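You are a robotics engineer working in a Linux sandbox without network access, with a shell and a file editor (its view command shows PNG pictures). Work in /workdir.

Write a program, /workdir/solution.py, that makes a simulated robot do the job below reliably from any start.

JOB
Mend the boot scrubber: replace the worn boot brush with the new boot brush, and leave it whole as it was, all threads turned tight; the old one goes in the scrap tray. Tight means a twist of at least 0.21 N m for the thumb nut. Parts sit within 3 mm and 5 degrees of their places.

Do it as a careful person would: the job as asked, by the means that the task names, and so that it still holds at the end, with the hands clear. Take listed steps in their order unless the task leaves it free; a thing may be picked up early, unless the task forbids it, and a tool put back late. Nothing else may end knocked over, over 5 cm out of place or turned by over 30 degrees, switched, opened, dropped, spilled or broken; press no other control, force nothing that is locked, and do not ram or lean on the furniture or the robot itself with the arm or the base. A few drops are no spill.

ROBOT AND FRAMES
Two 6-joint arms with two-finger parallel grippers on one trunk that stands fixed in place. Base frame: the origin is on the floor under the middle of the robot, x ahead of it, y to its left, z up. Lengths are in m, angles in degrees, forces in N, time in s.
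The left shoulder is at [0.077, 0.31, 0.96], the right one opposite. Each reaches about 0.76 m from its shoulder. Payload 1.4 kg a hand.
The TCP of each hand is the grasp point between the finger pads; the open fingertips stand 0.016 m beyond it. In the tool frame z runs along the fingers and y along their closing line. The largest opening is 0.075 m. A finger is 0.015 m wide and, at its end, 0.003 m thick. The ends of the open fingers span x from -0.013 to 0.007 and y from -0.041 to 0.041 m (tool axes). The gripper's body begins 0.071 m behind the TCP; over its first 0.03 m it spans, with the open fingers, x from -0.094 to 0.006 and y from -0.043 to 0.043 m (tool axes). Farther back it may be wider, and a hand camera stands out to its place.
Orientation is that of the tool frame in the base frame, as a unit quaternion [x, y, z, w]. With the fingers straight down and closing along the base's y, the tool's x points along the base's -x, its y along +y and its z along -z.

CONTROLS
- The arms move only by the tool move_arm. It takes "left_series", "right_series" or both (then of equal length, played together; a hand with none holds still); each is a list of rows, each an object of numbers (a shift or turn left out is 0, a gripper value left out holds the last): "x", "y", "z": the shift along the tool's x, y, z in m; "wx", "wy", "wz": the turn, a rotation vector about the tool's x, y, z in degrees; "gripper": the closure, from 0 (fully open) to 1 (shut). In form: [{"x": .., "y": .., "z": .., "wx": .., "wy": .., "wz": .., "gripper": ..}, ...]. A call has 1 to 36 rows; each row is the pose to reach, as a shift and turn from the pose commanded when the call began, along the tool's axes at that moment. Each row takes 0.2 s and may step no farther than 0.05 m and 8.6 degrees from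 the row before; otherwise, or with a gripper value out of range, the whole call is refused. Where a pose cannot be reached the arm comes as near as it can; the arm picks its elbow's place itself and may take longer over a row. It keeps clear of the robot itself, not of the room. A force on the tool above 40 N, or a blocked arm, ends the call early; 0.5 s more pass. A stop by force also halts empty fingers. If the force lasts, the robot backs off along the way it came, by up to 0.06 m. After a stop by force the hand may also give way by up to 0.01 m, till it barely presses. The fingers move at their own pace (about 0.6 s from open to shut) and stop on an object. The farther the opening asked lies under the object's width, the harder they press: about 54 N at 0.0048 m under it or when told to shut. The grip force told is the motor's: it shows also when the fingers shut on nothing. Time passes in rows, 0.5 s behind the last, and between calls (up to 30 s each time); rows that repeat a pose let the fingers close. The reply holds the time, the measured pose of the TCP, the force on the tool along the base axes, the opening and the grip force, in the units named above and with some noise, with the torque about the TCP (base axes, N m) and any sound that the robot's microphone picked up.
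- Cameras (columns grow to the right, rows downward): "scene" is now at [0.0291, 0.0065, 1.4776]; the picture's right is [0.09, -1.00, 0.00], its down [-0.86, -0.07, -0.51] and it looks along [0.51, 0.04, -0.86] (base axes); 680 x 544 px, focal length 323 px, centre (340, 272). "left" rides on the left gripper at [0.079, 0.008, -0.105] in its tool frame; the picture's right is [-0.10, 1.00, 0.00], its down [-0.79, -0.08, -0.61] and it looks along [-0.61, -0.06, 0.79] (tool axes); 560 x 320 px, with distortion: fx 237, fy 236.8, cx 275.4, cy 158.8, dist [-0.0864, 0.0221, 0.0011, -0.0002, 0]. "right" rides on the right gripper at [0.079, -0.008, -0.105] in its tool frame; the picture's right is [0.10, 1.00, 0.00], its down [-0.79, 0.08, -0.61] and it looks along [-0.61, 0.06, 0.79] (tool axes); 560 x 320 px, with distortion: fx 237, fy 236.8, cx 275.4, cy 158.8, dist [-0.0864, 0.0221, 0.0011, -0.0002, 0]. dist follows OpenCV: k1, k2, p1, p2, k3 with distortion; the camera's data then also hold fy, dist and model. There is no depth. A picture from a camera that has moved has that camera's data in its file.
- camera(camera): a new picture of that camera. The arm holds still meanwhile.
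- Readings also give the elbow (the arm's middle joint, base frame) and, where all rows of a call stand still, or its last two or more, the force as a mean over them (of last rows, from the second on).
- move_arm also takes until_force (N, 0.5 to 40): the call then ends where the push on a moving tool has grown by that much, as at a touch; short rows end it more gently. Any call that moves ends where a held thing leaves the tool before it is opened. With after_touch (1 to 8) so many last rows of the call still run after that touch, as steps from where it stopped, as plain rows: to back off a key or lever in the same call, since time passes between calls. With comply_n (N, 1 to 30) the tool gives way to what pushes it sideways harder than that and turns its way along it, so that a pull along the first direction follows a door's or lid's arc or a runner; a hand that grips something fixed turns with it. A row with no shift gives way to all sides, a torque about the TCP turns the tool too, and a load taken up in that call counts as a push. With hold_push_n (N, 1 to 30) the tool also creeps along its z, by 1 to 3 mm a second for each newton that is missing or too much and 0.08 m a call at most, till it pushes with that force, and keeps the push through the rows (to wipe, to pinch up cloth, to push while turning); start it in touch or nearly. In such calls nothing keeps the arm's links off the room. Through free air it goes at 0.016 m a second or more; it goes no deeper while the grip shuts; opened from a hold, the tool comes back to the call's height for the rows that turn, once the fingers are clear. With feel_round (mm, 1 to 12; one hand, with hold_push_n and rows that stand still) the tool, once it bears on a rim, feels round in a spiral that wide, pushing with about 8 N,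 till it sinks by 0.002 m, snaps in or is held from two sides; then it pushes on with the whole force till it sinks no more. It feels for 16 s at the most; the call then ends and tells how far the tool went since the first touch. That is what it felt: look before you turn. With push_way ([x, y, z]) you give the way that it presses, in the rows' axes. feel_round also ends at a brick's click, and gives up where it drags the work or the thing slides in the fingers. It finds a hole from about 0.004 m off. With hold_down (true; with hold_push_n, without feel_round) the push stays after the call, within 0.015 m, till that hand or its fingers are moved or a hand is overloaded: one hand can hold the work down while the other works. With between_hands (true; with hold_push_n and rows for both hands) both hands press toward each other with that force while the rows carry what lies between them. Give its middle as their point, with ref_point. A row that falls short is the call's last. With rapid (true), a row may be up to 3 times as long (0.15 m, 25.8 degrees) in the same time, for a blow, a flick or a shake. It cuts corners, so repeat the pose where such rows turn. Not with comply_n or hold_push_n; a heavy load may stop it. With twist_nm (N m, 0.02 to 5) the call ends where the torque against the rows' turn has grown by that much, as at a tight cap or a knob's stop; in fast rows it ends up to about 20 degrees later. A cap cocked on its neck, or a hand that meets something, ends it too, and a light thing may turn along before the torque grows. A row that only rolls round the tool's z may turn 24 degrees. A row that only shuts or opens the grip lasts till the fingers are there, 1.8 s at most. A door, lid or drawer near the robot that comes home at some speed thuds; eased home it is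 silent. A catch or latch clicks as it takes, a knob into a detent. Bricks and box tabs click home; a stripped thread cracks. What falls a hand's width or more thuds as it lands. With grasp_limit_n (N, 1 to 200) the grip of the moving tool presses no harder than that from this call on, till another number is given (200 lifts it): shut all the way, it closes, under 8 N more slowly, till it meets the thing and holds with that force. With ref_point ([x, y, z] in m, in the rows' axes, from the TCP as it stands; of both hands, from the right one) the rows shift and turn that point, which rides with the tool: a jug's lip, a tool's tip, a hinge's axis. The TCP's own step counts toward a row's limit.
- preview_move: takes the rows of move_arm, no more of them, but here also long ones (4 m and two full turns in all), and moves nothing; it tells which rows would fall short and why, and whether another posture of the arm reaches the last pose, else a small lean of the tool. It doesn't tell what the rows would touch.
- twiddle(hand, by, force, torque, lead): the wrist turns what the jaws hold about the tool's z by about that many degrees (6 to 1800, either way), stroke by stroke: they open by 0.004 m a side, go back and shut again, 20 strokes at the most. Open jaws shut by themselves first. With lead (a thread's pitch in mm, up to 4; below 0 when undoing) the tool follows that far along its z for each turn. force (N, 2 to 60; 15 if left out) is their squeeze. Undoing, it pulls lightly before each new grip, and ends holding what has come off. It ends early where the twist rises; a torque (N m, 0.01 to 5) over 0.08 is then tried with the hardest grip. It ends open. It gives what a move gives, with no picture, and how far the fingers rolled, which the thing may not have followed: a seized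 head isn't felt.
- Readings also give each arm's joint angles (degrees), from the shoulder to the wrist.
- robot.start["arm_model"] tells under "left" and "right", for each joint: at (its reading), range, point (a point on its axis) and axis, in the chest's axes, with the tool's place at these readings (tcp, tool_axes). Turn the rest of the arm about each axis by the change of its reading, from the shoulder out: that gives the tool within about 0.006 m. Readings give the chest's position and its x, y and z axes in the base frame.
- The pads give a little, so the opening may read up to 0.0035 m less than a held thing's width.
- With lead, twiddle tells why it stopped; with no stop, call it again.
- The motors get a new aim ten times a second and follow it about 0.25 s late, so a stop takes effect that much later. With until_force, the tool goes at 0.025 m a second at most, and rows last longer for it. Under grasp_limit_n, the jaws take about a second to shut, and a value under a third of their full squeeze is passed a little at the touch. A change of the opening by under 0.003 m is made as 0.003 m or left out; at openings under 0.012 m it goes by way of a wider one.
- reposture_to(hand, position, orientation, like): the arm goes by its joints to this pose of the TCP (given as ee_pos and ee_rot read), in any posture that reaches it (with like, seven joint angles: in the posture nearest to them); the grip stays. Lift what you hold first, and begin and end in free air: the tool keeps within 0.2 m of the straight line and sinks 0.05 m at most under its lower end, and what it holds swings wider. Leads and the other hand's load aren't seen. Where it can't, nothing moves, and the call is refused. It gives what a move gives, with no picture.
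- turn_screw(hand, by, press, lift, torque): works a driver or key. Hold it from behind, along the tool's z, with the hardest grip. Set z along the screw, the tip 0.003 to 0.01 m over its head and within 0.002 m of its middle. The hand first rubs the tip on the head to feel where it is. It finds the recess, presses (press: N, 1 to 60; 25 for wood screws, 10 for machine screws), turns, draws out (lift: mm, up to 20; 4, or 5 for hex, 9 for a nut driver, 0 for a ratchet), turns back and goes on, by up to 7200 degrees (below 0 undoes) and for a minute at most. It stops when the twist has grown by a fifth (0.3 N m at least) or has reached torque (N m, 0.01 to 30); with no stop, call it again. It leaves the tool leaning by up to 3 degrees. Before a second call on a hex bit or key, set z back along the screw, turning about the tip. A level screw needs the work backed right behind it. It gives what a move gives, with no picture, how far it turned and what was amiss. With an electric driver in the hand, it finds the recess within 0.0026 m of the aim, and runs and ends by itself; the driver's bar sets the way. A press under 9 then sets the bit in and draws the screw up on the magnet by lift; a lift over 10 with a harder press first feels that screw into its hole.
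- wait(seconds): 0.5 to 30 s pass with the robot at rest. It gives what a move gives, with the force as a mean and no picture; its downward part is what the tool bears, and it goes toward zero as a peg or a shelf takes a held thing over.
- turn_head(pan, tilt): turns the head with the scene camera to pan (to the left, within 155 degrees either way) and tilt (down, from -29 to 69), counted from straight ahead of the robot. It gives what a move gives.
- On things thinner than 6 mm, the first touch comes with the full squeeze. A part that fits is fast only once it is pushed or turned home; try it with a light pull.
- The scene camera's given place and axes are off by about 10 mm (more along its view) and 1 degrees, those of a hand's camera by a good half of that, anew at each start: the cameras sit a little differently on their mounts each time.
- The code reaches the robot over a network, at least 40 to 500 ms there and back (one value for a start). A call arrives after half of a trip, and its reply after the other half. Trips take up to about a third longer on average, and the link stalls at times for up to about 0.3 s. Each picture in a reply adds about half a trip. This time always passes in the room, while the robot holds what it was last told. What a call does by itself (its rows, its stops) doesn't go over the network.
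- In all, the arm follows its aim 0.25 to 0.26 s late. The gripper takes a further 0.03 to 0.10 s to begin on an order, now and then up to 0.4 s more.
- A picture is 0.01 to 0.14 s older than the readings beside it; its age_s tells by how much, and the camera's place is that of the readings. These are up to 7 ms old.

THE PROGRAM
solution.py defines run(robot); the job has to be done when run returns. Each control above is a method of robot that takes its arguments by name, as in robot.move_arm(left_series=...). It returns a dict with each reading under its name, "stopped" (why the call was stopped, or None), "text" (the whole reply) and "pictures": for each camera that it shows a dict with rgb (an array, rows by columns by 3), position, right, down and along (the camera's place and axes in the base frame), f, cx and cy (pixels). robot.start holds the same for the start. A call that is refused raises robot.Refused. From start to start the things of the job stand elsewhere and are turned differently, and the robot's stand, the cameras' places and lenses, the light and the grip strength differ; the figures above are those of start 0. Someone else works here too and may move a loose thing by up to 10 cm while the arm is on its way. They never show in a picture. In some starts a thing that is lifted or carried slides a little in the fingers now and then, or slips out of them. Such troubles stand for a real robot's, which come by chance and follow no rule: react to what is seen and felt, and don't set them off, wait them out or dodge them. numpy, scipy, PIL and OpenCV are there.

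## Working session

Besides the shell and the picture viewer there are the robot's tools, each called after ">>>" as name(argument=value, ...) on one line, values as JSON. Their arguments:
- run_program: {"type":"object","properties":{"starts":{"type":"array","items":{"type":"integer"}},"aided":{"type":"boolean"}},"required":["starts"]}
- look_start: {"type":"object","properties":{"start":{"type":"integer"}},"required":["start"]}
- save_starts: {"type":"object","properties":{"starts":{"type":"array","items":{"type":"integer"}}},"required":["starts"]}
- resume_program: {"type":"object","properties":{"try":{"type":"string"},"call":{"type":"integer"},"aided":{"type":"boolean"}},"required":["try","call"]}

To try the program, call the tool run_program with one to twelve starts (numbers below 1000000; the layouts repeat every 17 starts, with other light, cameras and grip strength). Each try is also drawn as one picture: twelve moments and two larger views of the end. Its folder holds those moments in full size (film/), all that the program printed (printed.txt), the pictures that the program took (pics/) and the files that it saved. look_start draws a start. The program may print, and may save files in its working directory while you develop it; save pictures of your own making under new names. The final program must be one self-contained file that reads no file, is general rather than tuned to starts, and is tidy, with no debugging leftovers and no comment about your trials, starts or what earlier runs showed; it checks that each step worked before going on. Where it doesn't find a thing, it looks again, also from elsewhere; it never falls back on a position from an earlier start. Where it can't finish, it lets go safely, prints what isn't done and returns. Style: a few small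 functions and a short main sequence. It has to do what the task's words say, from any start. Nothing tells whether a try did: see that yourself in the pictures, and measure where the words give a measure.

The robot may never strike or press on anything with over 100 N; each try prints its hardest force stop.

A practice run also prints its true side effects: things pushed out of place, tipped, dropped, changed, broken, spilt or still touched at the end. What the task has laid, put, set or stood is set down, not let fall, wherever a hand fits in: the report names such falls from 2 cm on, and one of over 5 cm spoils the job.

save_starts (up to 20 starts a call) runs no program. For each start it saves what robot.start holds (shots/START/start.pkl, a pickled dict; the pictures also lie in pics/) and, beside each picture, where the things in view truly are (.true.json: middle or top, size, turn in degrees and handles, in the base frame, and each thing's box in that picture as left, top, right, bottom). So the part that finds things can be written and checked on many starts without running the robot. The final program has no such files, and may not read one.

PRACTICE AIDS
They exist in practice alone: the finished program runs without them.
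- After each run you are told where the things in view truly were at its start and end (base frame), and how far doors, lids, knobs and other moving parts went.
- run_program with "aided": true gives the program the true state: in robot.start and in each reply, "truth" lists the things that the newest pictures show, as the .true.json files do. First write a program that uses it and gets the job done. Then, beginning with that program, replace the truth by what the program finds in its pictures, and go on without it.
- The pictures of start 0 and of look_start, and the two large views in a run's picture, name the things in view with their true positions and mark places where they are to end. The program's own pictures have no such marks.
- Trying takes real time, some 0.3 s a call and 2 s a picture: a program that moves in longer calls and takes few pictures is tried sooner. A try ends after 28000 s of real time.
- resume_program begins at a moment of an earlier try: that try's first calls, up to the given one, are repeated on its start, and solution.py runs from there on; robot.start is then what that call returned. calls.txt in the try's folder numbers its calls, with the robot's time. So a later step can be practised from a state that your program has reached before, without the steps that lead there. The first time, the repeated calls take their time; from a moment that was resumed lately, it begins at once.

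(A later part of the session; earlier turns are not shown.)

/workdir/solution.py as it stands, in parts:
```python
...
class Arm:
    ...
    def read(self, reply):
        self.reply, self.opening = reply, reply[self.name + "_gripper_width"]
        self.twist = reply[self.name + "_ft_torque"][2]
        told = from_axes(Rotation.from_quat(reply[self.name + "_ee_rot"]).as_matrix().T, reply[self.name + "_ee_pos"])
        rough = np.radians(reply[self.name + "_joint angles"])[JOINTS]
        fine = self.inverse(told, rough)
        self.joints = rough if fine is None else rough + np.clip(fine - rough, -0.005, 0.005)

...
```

>>> run_program(starts=[106,107,108,109,110,111,112,113,114,115,116,117])

```text
start 106: the program ran to its end; ended at 998 s after 575 calls; force stops 0; side effects: none; picture: runs/045_start106/film.png
truly, at the start (base frame, m): scrubber base middle [0.506, 0.064, 0.819], turned -100.0 degrees; new boot brush middle [0.563, 0.328, 0.802], turned -22.0 degrees; scraper frame middle [0.506, 0.064, 0.828], turned -100.0 degrees; thumb nut middle [0.527, 0.187, 0.828], turned -100.0 degrees; thumb nut middle [0.486, -0.06, 0.828], turned -100.0 degrees; worn boot brush middle [0.506, 0.064, 0.818], turned -100.0 degrees; scrap top [0.474, -0.292, 0.784], turned -92.0 degrees; scrap tray middle [0.474, -0.292, 0.795], turned -92.0 degrees; right bench drawer middle [0.506, -0.187, 0.662], slid to 0.0 (shut 0.0, open 0.33); middle bench drawer middle [0.506, 0.32, 0.662], slid to 0.0 (shut 0.0, open 0.33)
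truly, at the end (base frame, m): scrubber base middle [0.506, 0.064, 0.819], turned -100.0 degrees; new boot brush middle [0.507, 0.063, 0.821], turned -100.0 degrees; scraper frame middle [0.507, 0.063, 0.828], turned -100.0 degrees; thumb nut middle [0.527, 0.187, 0.828], turned 167.0 degrees; thumb nut middle [0.486, -0.06, 0.828], turned 167.0 degrees; worn boot brush middle [0.477, -0.296, 0.803], turned 178.0 degrees; scrap top [0.474, -0.292, 0.784], turned -92.0 degrees; scrap tray middle [0.474, -0.292, 0.795], turned -92.0 degrees
truly, parts that move: right bench drawer slides from 0 (shut) to 330 (open) mm: 0 at the start, 0 to 0 on the way, 0 at the end; middle bench drawer slides from 0 (shut) to 330 (open) mm: 0 at the start, 0 to 0 on the way, 0 at the end; left small cupboard door turns from 0 (shut) to 112 (open) degrees: 0 at the start, 0 to 0 on the way, 0 at the end; right small cupboard door turns from 0 (shut) to 112 (open) degrees: 0 at the start, 0 to 0 on the way, 0 at the end; left bench drawer slides from 0 (shut) to 330 (open) mm: 0 at the start, 0 to 0 on the way, 0 at the end
Trying again: the left nut is not in the fingers.
The boot scrubber is mended.

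start 107: the program ran to its end; ended at 891 s after 535 calls; force stops 0; side effects: none; picture: runs/045_start107/film.png
truly, at the start (base frame, m): scrubber base middle [0.428, 0.099, 0.819], turned -100.0 degrees; new boot brush middle [0.454, 0.406, 0.802], turned 123.0 degrees; scraper frame middle [0.428, 0.099, 0.828], turned -100.0 degrees; thumb nut middle [0.449, 0.222, 0.828], turned -100.0 degrees; thumb nut middle [0.407, -0.024, 0.828], turned -100.0 degrees; worn boot brush middle [0.428, 0.099, 0.818], turned -100.0 degrees; scrap top [0.457, -0.183, 0.784], turned -89.0 degrees; scrap tray middle [0.457, -0.183, 0.795], turned -89.0 degrees; middle bench drawer middle [0.456, 0.37, 0.662], slid to 0.0 (shut 0.0, open 0.33); right bench drawer middle [0.456, -0.137, 0.662], slid to 0.0 (shut 0.0, open 0.33); scrubber leaflet middle [0.684, 0.122, 0.913], turned -92.0 degrees
truly, at the end (base frame, m): scrubber base middle [0.428, 0.099, 0.819], turned -100.0 degrees; new boot brush middle [0.428, 0.098, 0.821], turned 80.0 degrees; scraper frame middle [0.428, 0.098, 0.828], turned -100.0 degrees; thumb nut middle [0.449, 0.222, 0.828], turned -117.0 degrees; thumb nut middle [0.407, -0.024, 0.828], turned -127.0 degrees; worn boot brush middle [0.479, -0.184, 0.803], turned -179.0 degrees; scrap top [0.457, -0.183, 0.784], turned -89.0 degrees; scrap tray middle [0.457, -0.183, 0.795], turned -89.0 degrees; sole brush middle [0.6, -0.33, 0.797], turned -70.0 degrees; middle bench drawer middle [0.456, 0.37, 0.662], slid to 0.0 (shut 0.0, open 0.33)
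truly, parts that move: middle bench drawer slides from 0 (shut) to 330 (open) mm: 0 at the start, 0 to 0 on the way, 0 at the end; right bench drawer slides from 0 (shut) to 330 (open) mm: 0 at the start, 0 to 0 on the way, 0 at the end; left small cupboard door turns from 0 (shut) to 112 (open) degrees: 0 at the start, 0 to 0 on the way, 0 at the end; right small cupboard door turns from 0 (shut) to 112 (open) degrees: 0 at the start, 0 to 0 on the way, 0 at the end
Trying again: the scraper frame is not in the fingers.
The boot scrubber is mended.

start 108: the program ran to its end; ended at 859 s after 516 calls; force stops 0; side effects: none; picture: runs/045_start108/film.png
truly, at the start (base frame, m): scrubber base middle [0.396, 0.043, 0.819], turned -97.0 degrees; new boot brush middle [0.345, 0.278, 0.802], turned -168.0 degrees; scraper frame middle [0.396, 0.043, 0.828], turned -97.0 degrees; thumb nut middle [0.411, 0.167, 0.828], turned -97.0 degrees; thumb nut middle [0.381, -0.081, 0.828], turned -97.0 degrees; worn boot brush middle [0.396, 0.043, 0.818], turned -97.0 degrees; scrap top [0.387, -0.246, 0.784], turned -89.0 degrees; scrap tray middle [0.387, -0.246, 0.795], turned -89.0 degrees; right bench drawer middle [0.406, -0.187, 0.662], slid to 0.0 (shut 0.0, open 0.33); middle bench drawer middle [0.406, 0.32, 0.662], slid to 0.0 (shut 0.0, open 0.33); scrubber leaflet middle [0.649, -0.012, 0.913], turned -89.0 degrees
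truly, at the end (base frame, m): scrubber base middle [0.396, 0.043, 0.819], turned -97.0 degrees; new boot brush middle [0.396, 0.042, 0.821], turned 83.0 degrees; scraper frame middle [0.396, 0.042, 0.828], turned -97.0 degrees; thumb nut middle [0.411, 0.167, 0.828], turned 166.0 degrees; thumb nut middle [0.381, -0.081, 0.828], turned -117.0 degrees; worn boot brush middle [0.391, -0.248, 0.803], turned -179.0 degrees; scrap top [0.387, -0.246, 0.784], turned -89.0 degrees; scrap tray middle [0.387, -0.246, 0.795], turned -89.0 degrees; sole brush middle [0.55, -0.38, 0.797], turned -70.0 degrees; middle bench drawer middle [0.406, 0.32, 0.662], slid to 0.0 (shut 0.0, open 0.33); olive duster middle [0.606, 0.434, 0.793], its own corners [[0.668, 0.496, 0.781], [0.55, 0.475, 0.782], [0.549, 0.404, 0.782], [0.67, 0.398, 0.782]], 36% lying open
truly, parts that move: right bench drawer slides from 0 (shut) to 330 (open) mm: 0 at the start, 0 to 0 on the way, 0 at the end; middle bench drawer slides from 0 (shut) to 330 (open) mm: 0 at the start, 0 to 0 on the way, 0 at the end; left small cupboard door turns from 0 (shut) to 112 (open) degrees: 0 at the start, 0 to 0 on the way, 0 at the end; right small cupboard door turns from 0 (shut) to 112 (open) degrees: 0 at the start, 0 to 0 on the way, 0 at the end; left bench drawer slides from 0 (shut) to 330 (open) mm: 0 at the start, 0 to 0 on the way, 0 at the end
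The boot scrubber is mended.

start 109: the program ran to its end; ended at 876 s after 546 calls; force stops 0; side effects: none; picture: runs/045_start109/film.png
truly, at the start (base frame, m): scrubber base middle [0.452, 0.057, 0.819], turned -84.0 degrees; new boot brush middle [0.506, 0.345, 0.802], turned 76.0 degrees; scraper frame middle [0.452, 0.057, 0.828], turned -84.0 degrees; thumb nut middle [0.438, 0.181, 0.828], turned -84.0 degrees; thumb nut middle [0.465, -0.068, 0.828], turned -84.0 degrees; worn boot brush middle [0.452, 0.057, 0.818], turned -84.0 degrees; scrap top [0.415, -0.213, 0.784], turned -88.0 degrees; scrap tray middle [0.415, -0.213, 0.795], turned -88.0 degrees; right bench drawer middle [0.456, -0.137, 0.662], slid to 0.0 (shut 0.0, open 0.33); middle bench drawer middle [0.456, 0.37, 0.662], slid to 0.0 (shut 0.0, open 0.33); scrubber leaflet middle [0.685, -0.027, 0.913], turned -90.0 degrees
truly, at the end (base frame, m): scrubber base middle [0.452, 0.057, 0.819], turned -84.0 degrees; new boot brush middle [0.452, 0.056, 0.821], turned -84.0 degrees; scraper frame middle [0.452, 0.057, 0.828], turned -84.0 degrees; thumb nut middle [0.439, 0.181, 0.828], turned -171.0 degrees; thumb nut middle [0.465, -0.068, 0.828], turned -125.0 degrees; worn boot brush middle [0.43, -0.213, 0.803], turned -179.0 degrees; scrap top [0.415, -0.213, 0.784], turned -88.0 degrees; scrap tray middle [0.415, -0.213, 0.795], turned -88.0 degrees; middle bench drawer middle [0.456, 0.37, 0.662], slid to 0.0 (shut 0.0, open 0.33); sole brush middle [0.6, -0.33, 0.797], turned -70.0 degrees
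truly, parts that move: right bench drawer slides from 0 (shut) to 330 (open) mm: 0 at the start, 0 to 0 on the way, 0 at the end; middle bench drawer slides from 0 (shut) to 330 (open) mm: 0 at the start, 0 to 0 on the way, 0 at the end; left small cupboard door turns from 0 (shut) to 112 (open) degrees: 0 at the start, 0 to 0 on the way, 0 at the end; right small cupboard door turns from 0 (shut) to 112 (open) degrees: 0 at the start, 0 to 0 on the way, 0 at the end; left bench drawer slides from 0 (shut) to 330 (open) mm: 0 at the start, 0 to 0 on the way, 0 at the end
Trying again: the scraper frame has moved.
The boot scrubber is mended.

start 110: the program ran to its end; ended at 1056 s after 594 calls; force stops 0; side effects: none; picture: runs/045_start110/film.png
truly, at the start (base frame, m): scrubber base middle [0.513, 0.036, 0.819], turned -96.0 degrees; new boot brush middle [0.467, 0.331, 0.802], turned -40.0 degrees; scraper frame middle [0.513, 0.036, 0.828], turned -96.0 degrees; thumb nut middle [0.527, 0.16, 0.828], turned -96.0 degrees; thumb nut middle [0.5, -0.088, 0.828], turned -96.0 degrees; worn boot brush middle [0.513, 0.036, 0.818], turned -96.0 degrees; scrap tray middle [0.475, -0.252, 0.795], turned -88.0 degrees; right bench drawer middle [0.506, -0.187, 0.662], slid to 0.0 (shut 0.0, open 0.33)
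truly, at the end (base frame, m): scrubber base middle [0.513, 0.036, 0.819], turned -96.0 degrees; new boot brush middle [0.514, 0.035, 0.821], turned -96.0 degrees; scraper frame middle [0.514, 0.035, 0.828], turned -97.0 degrees; thumb nut middle [0.527, 0.16, 0.828], turned 33.0 degrees; thumb nut middle [0.499, -0.088, 0.828], turned -36.0 degrees; worn boot brush middle [0.488, -0.253, 0.803], turned -179.0 degrees; scrap top [0.475, -0.252, 0.784], turned -88.0 degrees; scrap tray middle [0.475, -0.252, 0.795], turned -88.0 degrees
truly, parts that move: right bench drawer slides from 0 (shut) to 330 (open) mm: 0 at the start, 0 to 0 on the way, 0 at the end; middle bench drawer slides from 0 (shut) to 330 (open) mm: 0 at the start, 0 to 0 on the way, 0 at the end; left small cupboard door turns from 0 (shut) to 112 (open) degrees: 0 at the start, 0 to 0 on the way, 0 at the end; right small cupboard door turns from 0 (shut) to 112 (open) degrees: 0 at the start, 0 to 0 on the way, 0 at the end; left bench drawer slides from 0 (shut) to 330 (open) mm: 0 at the start, 0 to 0 on the way, 0 at the end
The boot scrubber is mended.

start 111: the program ran to its end; ended at 971 s after 529 calls; force stops 0; side effects: none; picture: runs/045_start111/film.png
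truly, at the start (base frame, m): scrubber base middle [0.423, -0.039, 0.819], turned -99.0 degrees; new boot brush middle [0.487, 0.305, 0.802], turned 71.0 degrees; scraper frame middle [0.423, -0.039, 0.828], turned -99.0 degrees; thumb nut middle [0.443, 0.084, 0.828], turned -99.0 degrees; thumb nut middle [0.403, -0.163, 0.828], turned -99.0 degrees; worn boot brush middle [0.423, -0.039, 0.818], turned -99.0 degrees; scrap top [0.44, -0.295, 0.784], turned -90.0 degrees; scrap tray middle [0.44, -0.295, 0.795], turned -90.0 degrees; right bench drawer middle [0.456, -0.237, 0.662], slid to 0.0 (shut 0.0, open 0.33); middle bench drawer middle [0.456, 0.27, 0.662], slid to 0.0 (shut 0.0, open 0.33); scrubber leaflet middle [0.678, -0.03, 0.913], turned -91.0 degrees; olive duster middle [0.656, 0.384, 0.793], its own corners [[0.718, 0.446, 0.781], [0.599, 0.425, 0.782], [0.599, 0.354, 0.782], [0.72, 0.348, 0.782]], 36% lying open
truly, at the end (base frame, m): scrubber base middle [0.423, -0.039, 0.819], turned -99.0 degrees; new boot brush middle [0.423, -0.039, 0.821], turned -99.0 degrees; scraper frame middle [0.423, -0.04, 0.828], turned -99.0 degrees; thumb nut middle [0.442, 0.085, 0.828], turned 129.0 degrees; thumb nut middle [0.403, -0.162, 0.828], turned 138.0 degrees; worn boot brush middle [0.438, -0.297, 0.803], turned 180.0 degrees; scrap top [0.44, -0.295, 0.784], turned -90.0 degrees; scrap tray middle [0.44, -0.295, 0.795], turned -90.0 degrees; sole brush middle [0.6, -0.43, 0.797], turned -70.0 degrees
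truly, parts that move: right bench drawer slides from 0 (shut) to 330 (open) mm: 0 at the start, 0 to 0 on the way, 0 at the end; middle bench drawer slides from 0 (shut) to 330 (open) mm: 0 at the start, 0 to 0 on the way, 0 at the end; left bench drawer slides from 0 (shut) to 330 (open) mm: 0 at the start, 0 to 0 on the way, 0 at the end; left small cupboard door turns from 0 (shut) to 112 (open) degrees: 0 at the start, 0 to 0 on the way, 0 at the end; right small cupboard door turns from 0 (shut) to 112 (open) degrees: 0 at the start, 0 to 0 on the way, 0 at the end
The boot scrubber is mended.

start 112: the program ran to its end; ended at 915 s after 521 calls; force stops 0; side effects: none; picture: runs/045_start112/film.png
truly, at the start (base frame, m): scrubber base middle [0.368, 0.094, 0.819], turned -93.0 degrees; new boot brush middle [0.36, 0.354, 0.802], turned 12.0 degrees; scraper frame middle [0.368, 0.094, 0.828], turned -93.0 degrees; thumb nut middle [0.375, 0.218, 0.828], turned -93.0 degrees; thumb nut middle [0.361, -0.031, 0.828], turned -93.0 degrees; worn boot brush middle [0.368, 0.094, 0.818], turned -93.0 degrees; scrap top [0.365, -0.188, 0.784], turned -93.0 degrees; scrap tray middle [0.365, -0.188, 0.795], turned -93.0 degrees; middle bench drawer middle [0.406, 0.32, 0.662], slid to 0.0 (shut 0.0, open 0.33); scrubber leaflet middle [0.634, 0.021, 0.913], turned -92.0 degrees; right bench drawer middle [0.406, -0.187, 0.662], slid to 0.0 (shut 0.0, open 0.33); olive duster middle [0.606, 0.434, 0.793], its own corners [[0.668, 0.496, 0.781], [0.55, 0.475, 0.782], [0.549, 0.404, 0.782], [0.67, 0.398, 0.782]], 36% lying open
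truly, at the end (base frame, m): scrubber base middle [0.368, 0.094, 0.819], turned -93.0 degrees; new boot brush middle [0.369, 0.093, 0.821], turned -93.0 degrees; scraper frame middle [0.368, 0.093, 0.828], turned -93.0 degrees; thumb nut middle [0.375, 0.219, 0.828], turned 150.0 degrees; thumb nut middle [0.361, -0.031, 0.828], turned -152.0 degrees; worn boot brush middle [0.371, -0.189, 0.803], turned 176.0 degrees; scrap top [0.365, -0.188, 0.784], turned -93.0 degrees; scrap tray middle [0.365, -0.188, 0.795], turned -93.0 degrees; sole brush middle [0.55, -0.38, 0.797], turned -70.0 degrees; middle bench drawer middle [0.406, 0.32, 0.662], slid to 0.0 (shut 0.0, open 0.33); olive duster middle [0.606, 0.434, 0.793], its own corners [[0.668, 0.496, 0.781], [0.55, 0.475, 0.782], [0.549, 0.404, 0.782], [0.67, 0.398, 0.782]], 36% lying open
truly, parts that move: middle bench drawer slides from 0 (shut) to 330 (open) mm: 0 at the start, 0 to 0 on the way, 0 at the end; right bench drawer slides from 0 (shut) to 330 (open) mm: 0 at the start, 0 to 0 on the way, 0 at the end; left small cupboard door turns from 0 (shut) to 112 (open) degrees: 0 at the start, 0 to 0 on the way, 0 at the end; right small cupboard door turns from 0 (shut) to 112 (open) degrees: 0 at the start, 0 to 0 on the way, 0 at the end; left bench drawer slides from 0 (shut) to 330 (open) mm: 0 at the start, 0 to 0 on the way, 0 at the end
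The boot scrubber is mended.

start 113: the program ran to its end; ended at 1010 s after 551 calls; force stops 0; side effects: none; picture: runs/045_start113/film.png
truly, at the start (base frame, m): scrubber base middle [0.43, -0.014, 0.819], turned -86.0 degrees; new boot brush middle [0.472, 0.306, 0.802], turned 108.0 degrees; scraper frame middle [0.43, -0.014, 0.828], turned -86.0 degrees; thumb nut middle [0.422, 0.111, 0.828], turned -86.0 degrees; thumb nut middle [0.438, -0.138, 0.828], turned -86.0 degrees; worn boot brush middle [0.43, -0.014, 0.818], turned -86.0 degrees; scrap top [0.424, -0.345, 0.784], turned -97.0 degrees; scrap tray middle [0.424, -0.345, 0.795], turned -97.0 degrees; right bench drawer middle [0.456, -0.237, 0.662], slid to 0.0 (shut 0.0, open 0.33); middle bench drawer middle [0.456, 0.27, 0.662], slid to 0.0 (shut 0.0, open 0.33); olive duster middle [0.656, 0.384, 0.793], its own corners [[0.718, 0.446, 0.781], [0.599, 0.425, 0.782], [0.599, 0.354, 0.782], [0.72, 0.348, 0.782]], 36% lying open; scrubber leaflet middle [0.678, -0.008, 0.913], turned -92.0 degrees
truly, at the end (base frame, m): scrubber base middle [0.43, -0.014, 0.819], turned -86.0 degrees; new boot brush middle [0.429, -0.014, 0.821], turned 94.0 degrees; scraper frame middle [0.43, -0.014, 0.828], turned -86.0 degrees; thumb nut middle [0.422, 0.111, 0.828], turned -178.0 degrees; thumb nut middle [0.438, -0.138, 0.828], turned 178.0 degrees; worn boot brush middle [0.425, -0.346, 0.803], turned 173.0 degrees; scrap top [0.424, -0.345, 0.784], turned -97.0 degrees; scrap tray middle [0.424, -0.345, 0.795], turned -97.0 degrees; sole brush middle [0.6, -0.43, 0.797], turned -70.0 degrees
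truly, parts that move: right bench drawer slides from 0 (shut) to 330 (open) mm: 0 at the start, 0 to 0 on the way, 0 at the end; middle bench drawer slides from 0 (shut) to 330 (open) mm: 0 at the start, 0 to 0 on the way, 0 at the end; left bench drawer slides from 0 (shut) to 330 (open) mm: 0 at the start, 0 to 0 on the way, 0 at the end; left small cupboard door turns from 0 (shut) to 112 (open) degrees: 0 at the start, 0 to 0 on the way, 0 at the end; right small cupboard door turns from 0 (shut) to 112 (open) degrees: 0 at the start, 0 to 0 on the way, 0 at the end
Trying again: the scraper frame is not in the fingers.
The boot scrubber is mended.

start 114: the program ran to its end; ended at 840 s after 504 calls; force stops 0; side effects: none; picture: runs/045_start114/film.png
truly, at the start (base frame, m): scrubber base middle [0.438, 0.026, 0.819], turned -99.0 degrees; new boot brush middle [0.457, 0.346, 0.802], turned 14.0 degrees; scraper frame middle [0.438, 0.026, 0.828], turned -99.0 degrees; thumb nut middle [0.458, 0.149, 0.828], turned -99.0 degrees; thumb nut middle [0.417, -0.098, 0.828], turned -99.0 degrees; worn boot brush middle [0.438, 0.026, 0.818], turned -99.0 degrees; scrap top [0.425, -0.279, 0.784], turned -92.0 degrees; scrap tray middle [0.425, -0.279, 0.795], turned -92.0 degrees; right bench drawer middle [0.456, -0.187, 0.662], slid to 0.0 (shut 0.0, open 0.33); middle bench drawer middle [0.456, 0.32, 0.662], slid to 0.0 (shut 0.0, open 0.33)
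truly, at the end (base frame, m): scrubber base middle [0.438, 0.026, 0.819], turned -100.0 degrees; new boot brush middle [0.438, 0.025, 0.821], turned -99.0 degrees; scraper frame middle [0.438, 0.025, 0.828], turned -100.0 degrees; thumb nut middle [0.458, 0.149, 0.828], turned 164.0 degrees; thumb nut middle [0.417, -0.097, 0.828], turned -104.0 degrees; worn boot brush middle [0.422, -0.28, 0.803], turned 178.0 degrees; scrap top [0.425, -0.279, 0.784], turned -92.0 degrees; scrap tray middle [0.425, -0.279, 0.795], turned -92.0 degrees; sole brush middle [0.6, -0.38, 0.797], turned -70.0 degrees; middle bench drawer middle [0.456, 0.32, 0.662], slid to 0.0 (shut 0.0, open 0.33)
truly, parts that move: right bench drawer slides from 0 (shut) to 330 (open) mm: 0 at the start, 0 to 0 on the way, 0 at the end; middle bench drawer slides from 0 (shut) to 330 (open) mm: 0 at the start, 0 to 0 on the way, 0 at the end; left small cupboard door turns from 0 (shut) to 112 (open) degrees: 0 at the start, 0 to 0 on the way, 0 at the end; right small cupboard door turns from 0 (shut) to 112 (open) degrees: 0 at the start, 0 to 0 on the way, 0 at the end; left bench drawer slides from 0 (shut) to 330 (open) mm: 0 at the start, 0 to 0 on the way, 0 at the end
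The boot scrubber is mended.

start 115: the program ran to its end; ended at 955 s after 604 calls; force stops 0; side effects: none; picture: runs/045_start115/film.png
truly, at the start (base frame, m): scrubber base middle [0.511, 0.021, 0.819], turned -82.0 degrees; new boot brush middle [0.498, 0.281, 0.802], turned -161.0 degrees; scraper frame middle [0.511, 0.021, 0.828], turned -82.0 degrees; thumb nut middle [0.493, 0.145, 0.828], turned -82.0 degrees; thumb nut middle [0.529, -0.102, 0.828], turned -82.0 degrees; worn boot brush middle [0.511, 0.021, 0.818], turned -82.0 degrees; scrap top [0.462, -0.251, 0.784], turned -90.0 degrees; scrap tray middle [0.462, -0.251, 0.795], turned -90.0 degrees; middle bench drawer middle [0.506, 0.32, 0.662], slid to 0.0 (shut 0.0, open 0.33); right bench drawer middle [0.506, -0.187, 0.662], slid to 0.0 (shut 0.0, open 0.33)
truly, at the end (base frame, m): scrubber base middle [0.51, 0.021, 0.819], turned -82.0 degrees; new boot brush middle [0.511, 0.021, 0.821], turned 98.0 degrees; scraper frame middle [0.51, 0.02, 0.828], turned -82.0 degrees; thumb nut middle [0.493, 0.145, 0.828], turned -167.0 degrees; thumb nut middle [0.528, -0.103, 0.828], turned -70.0 degrees; worn boot brush middle [0.476, -0.252, 0.803], turned -179.0 degrees; scrap top [0.462, -0.251, 0.784], turned -90.0 degrees; scrap tray middle [0.462, -0.251, 0.795], turned -90.0 degrees
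truly, parts that move: middle bench drawer slides from 0 (shut) to 330 (open) mm: 0 at the start, 0 to 0 on the way, 0 at the end; right bench drawer slides from 0 (shut) to 330 (open) mm: 0 at the start, 0 to 0 on the way, 0 at the end; left small cupboard door turns from 0 (shut) to 112 (open) degrees: 0 at the start, 0 to 0 on the way, 0 at the end; right small cupboard door turns from 0 (shut) to 112 (open) degrees: 0 at the start, 0 to 0 on the way, 0 at the end; left bench drawer slides from 0 (shut) to 330 (open) mm: 0 at the start, 0 to 0 on the way, 0 at the end
The boot scrubber is mended.

start 116: the program ran to its end; ended at 1030 s after 530 calls; force stops 1, the hardest at 40 N; side effects: none; picture: runs/045_start116/film.png
truly, at the start (base frame, m): scrubber base middle [0.333, -0.05, 0.819], turned -77.0 degrees; new boot brush middle [0.357, 0.219, 0.802], turned -3.0 degrees; scraper frame middle [0.333, -0.05, 0.828], turned -77.0 degrees; thumb nut middle [0.306, 0.072, 0.828], turned -77.0 degrees; thumb nut middle [0.361, -0.172, 0.828], turned -77.0 degrees; worn boot brush middle [0.333, -0.05, 0.818], turned -77.0 degrees; scrap top [0.363, -0.329, 0.784], turned -92.0 degrees; scrap tray middle [0.363, -0.329, 0.795], turned -92.0 degrees; scrubber leaflet middle [0.598, -0.085, 0.913], turned -89.0 degrees; right bench drawer middle [0.356, -0.287, 0.662], slid to 0.0 (shut 0.0, open 0.33); middle bench drawer middle [0.356, 0.22, 0.662], slid to 0.0 (shut 0.0, open 0.33); sole brush middle [0.5, -0.48, 0.797], turned -70.0 degrees; right small cupboard door middle [0.724, -0.219, 1.002], turned to 0.0 degrees (shut 0.0, open 112.0)
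truly, at the end (base frame, m): scrubber base middle [0.333, -0.05, 0.819], turned -77.0 degrees; new boot brush middle [0.334, -0.05, 0.821], turned -77.0 degrees; scraper frame middle [0.333, -0.051, 0.828], turned -77.0 degrees; thumb nut middle [0.306, 0.072, 0.828], turned -128.0 degrees; thumb nut middle [0.361, -0.171, 0.828], turned -156.0 degrees; worn boot brush middle [0.362, -0.332, 0.803], turned 178.0 degrees; scrap top [0.363, -0.329, 0.784], turned -92.0 degrees; scrap tray middle [0.363, -0.329, 0.795], turned -92.0 degrees; sole brush middle [0.5, -0.48, 0.797], turned -70.0 degrees; school shoe middle [0.571, 0.475, 0.815], turned 4.0 degrees; olive duster middle [0.556, 0.334, 0.793], its own corners [[0.618, 0.396, 0.781], [0.499, 0.375, 0.782], [0.499, 0.304, 0.782], [0.62, 0.298, 0.782]], 36% lying open; school shoe middle [0.569, 0.585, 0.815], turned 4.0 degrees
truly, parts that move: right bench drawer slides from 0 (shut) to 330 (open) mm: 0 at the start, 0 to 0 on the way, 0 at the end; middle bench drawer slides from 0 (shut) to 330 (open) mm: 0 at the start, 0 to 0 on the way, 0 at the end; right small cupboard door turns from 0 (shut) to 112 (open) degrees: 0 at the start, 0 to 0 on the way, 0 at the end; left small cupboard door turns from 0 (shut) to 112 (open) degrees: 0 at the start, 0 to 0 on the way, 0 at the end; left bench drawer slides from 0 (shut) to 330 (open) mm: 0 at the start, 0 to 0 on the way, 0 at the end
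Trying again: the scraper frame has moved.
Trying again: the scraper frame is not in the fingers.
The boot scrubber is mended.

start 117: the program ran to its end; ended at 1215 s after 825 calls; force stops 0; side effects: none; picture: runs/045_start117/film.png
truly, at the start (base frame, m): scrubber base middle [0.532, 0.142, 0.819], turned -104.0 degrees; new boot brush middle [0.519, 0.381, 0.802], turned 168.0 degrees; scraper frame middle [0.532, 0.142, 0.828], turned -104.0 degrees; thumb nut middle [0.563, 0.263, 0.828], turned -104.0 degrees; thumb nut middle [0.502, 0.021, 0.828], turned -104.0 degrees; worn boot brush middle [0.532, 0.142, 0.818], turned -104.0 degrees; scrap top [0.526, -0.2, 0.784], turned -91.0 degrees; scrap tray middle [0.526, -0.2, 0.795], turned -91.0 degrees; middle bench drawer middle [0.556, 0.37, 0.662], slid to 0.0 (shut 0.0, open 0.33)
truly, at the end (base frame, m): scrubber base middle [0.532, 0.143, 0.819], turned -104.0 degrees; new boot brush middle [0.533, 0.143, 0.821], turned 76.0 degrees; scraper frame middle [0.532, 0.142, 0.828], turned -105.0 degrees; thumb nut middle [0.563, 0.264, 0.828], turned -121.0 degrees; thumb nut middle [0.502, 0.021, 0.828], turned -43.0 degrees; worn boot brush middle [0.547, -0.201, 0.803], turned 179.0 degrees; scrap top [0.526, -0.2, 0.784], turned -91.0 degrees; scrap tray middle [0.526, -0.2, 0.795], turned -91.0 degrees
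truly, parts that move: middle bench drawer slides from 0 (shut) to 330 (open) mm: 0 at the start, 0 to 0 on the way, 0 at the end; left small cupboard door turns from 0 (shut) to 112 (open) degrees: 0 at the start, 0 to 0 on the way, 0 at the end; right bench drawer slides from 0 (shut) to 330 (open) mm: 0 at the start, 0 to 0 on the way, 0 at the end; right small cupboard door turns from 0 (shut) to 112 (open) degrees: 0 at the start, 0 to 0 on the way, 0 at the end; left bench drawer slides from 0 (shut) to 330 (open) mm: 0 at the start, 0 to 0 on the way, 0 at the end
Trying again: the left nut is not in the fingers.
Trying again: the left nut is not in the fingers.
Trying again: the left nut is not in the fingers.
Trying again: the left nut is not in the fingers.
Trying again: the left nut is not in the fingers.
Trying again: the left nut has moved.
Trying again: the right nut has moved.
The boot scrubber is mended.
```

```bash
cd /workdir && cmp solution.py tmp/sol_045.py && echo same && python -c "import ast;ast.parse(open('solution.py').read());print('ok')" && ls runs | tail -14 && grep -n "open(\|pickle\|truth\|np.load\|imread" solution.py | head; echo; cat runs/045_start116/printed.txt | tail -60
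```

```text
same
ok
044_start7
044_start8
045_start106
045_start107
045_start108
045_start109
045_start110
045_start111
045_start112
045_start113
045_start114
045_start115
045_start116
045_start117

Trying again: the scraper frame has moved.
Trying again: the scraper frame is not in the fingers.
The boot scrubber is mended.
```

```bash
cd /workdir && ls runs/045_start116 && for d in runs/045_start*; do echo "$d: $(grep -c 'not in the fingers' $d/printed.txt) | $(tail -1 $d/printed.txt | cut -c1-120)"; done; grep -n -i "stop\|force" runs/045_start116/calls.txt | head -20
```

```text
calls.txt
film
film.png
pics
printed.txt
solution.py
runs/045_start106: 1 | The boot scrubber is mended.
runs/045_start107: 1 | The boot scrubber is mended.
runs/045_start108: 0 | The boot scrubber is mended.
runs/045_start109: 0 | The boot scrubber is mended.
runs/045_start110: 0 | The boot scrubber is mended.
runs/045_start111: 0 | The boot scrubber is mended.
runs/045_start112: 0 | The boot scrubber is mended.
runs/045_start113: 1 | The boot scrubber is mended.
runs/045_start114: 0 | The boot scrubber is mended.
runs/045_start115: 0 | The boot scrubber is mended.
runs/045_start116: 1 | The boot scrubber is mended.
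runs/045_start117: 5 | The boot scrubber is mended.
```

View /workdir/runs/045_start116/film.png

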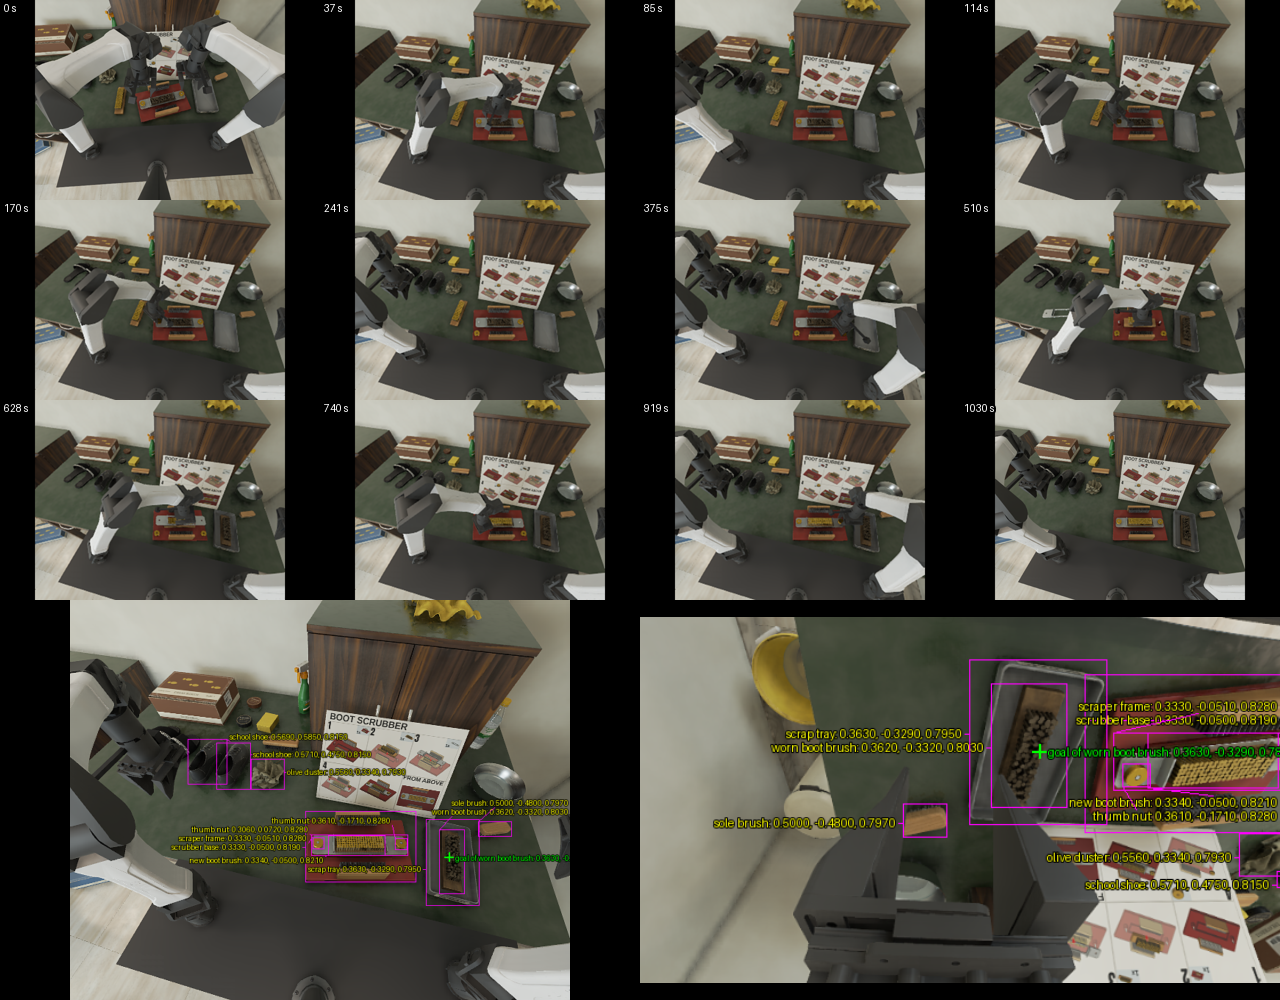

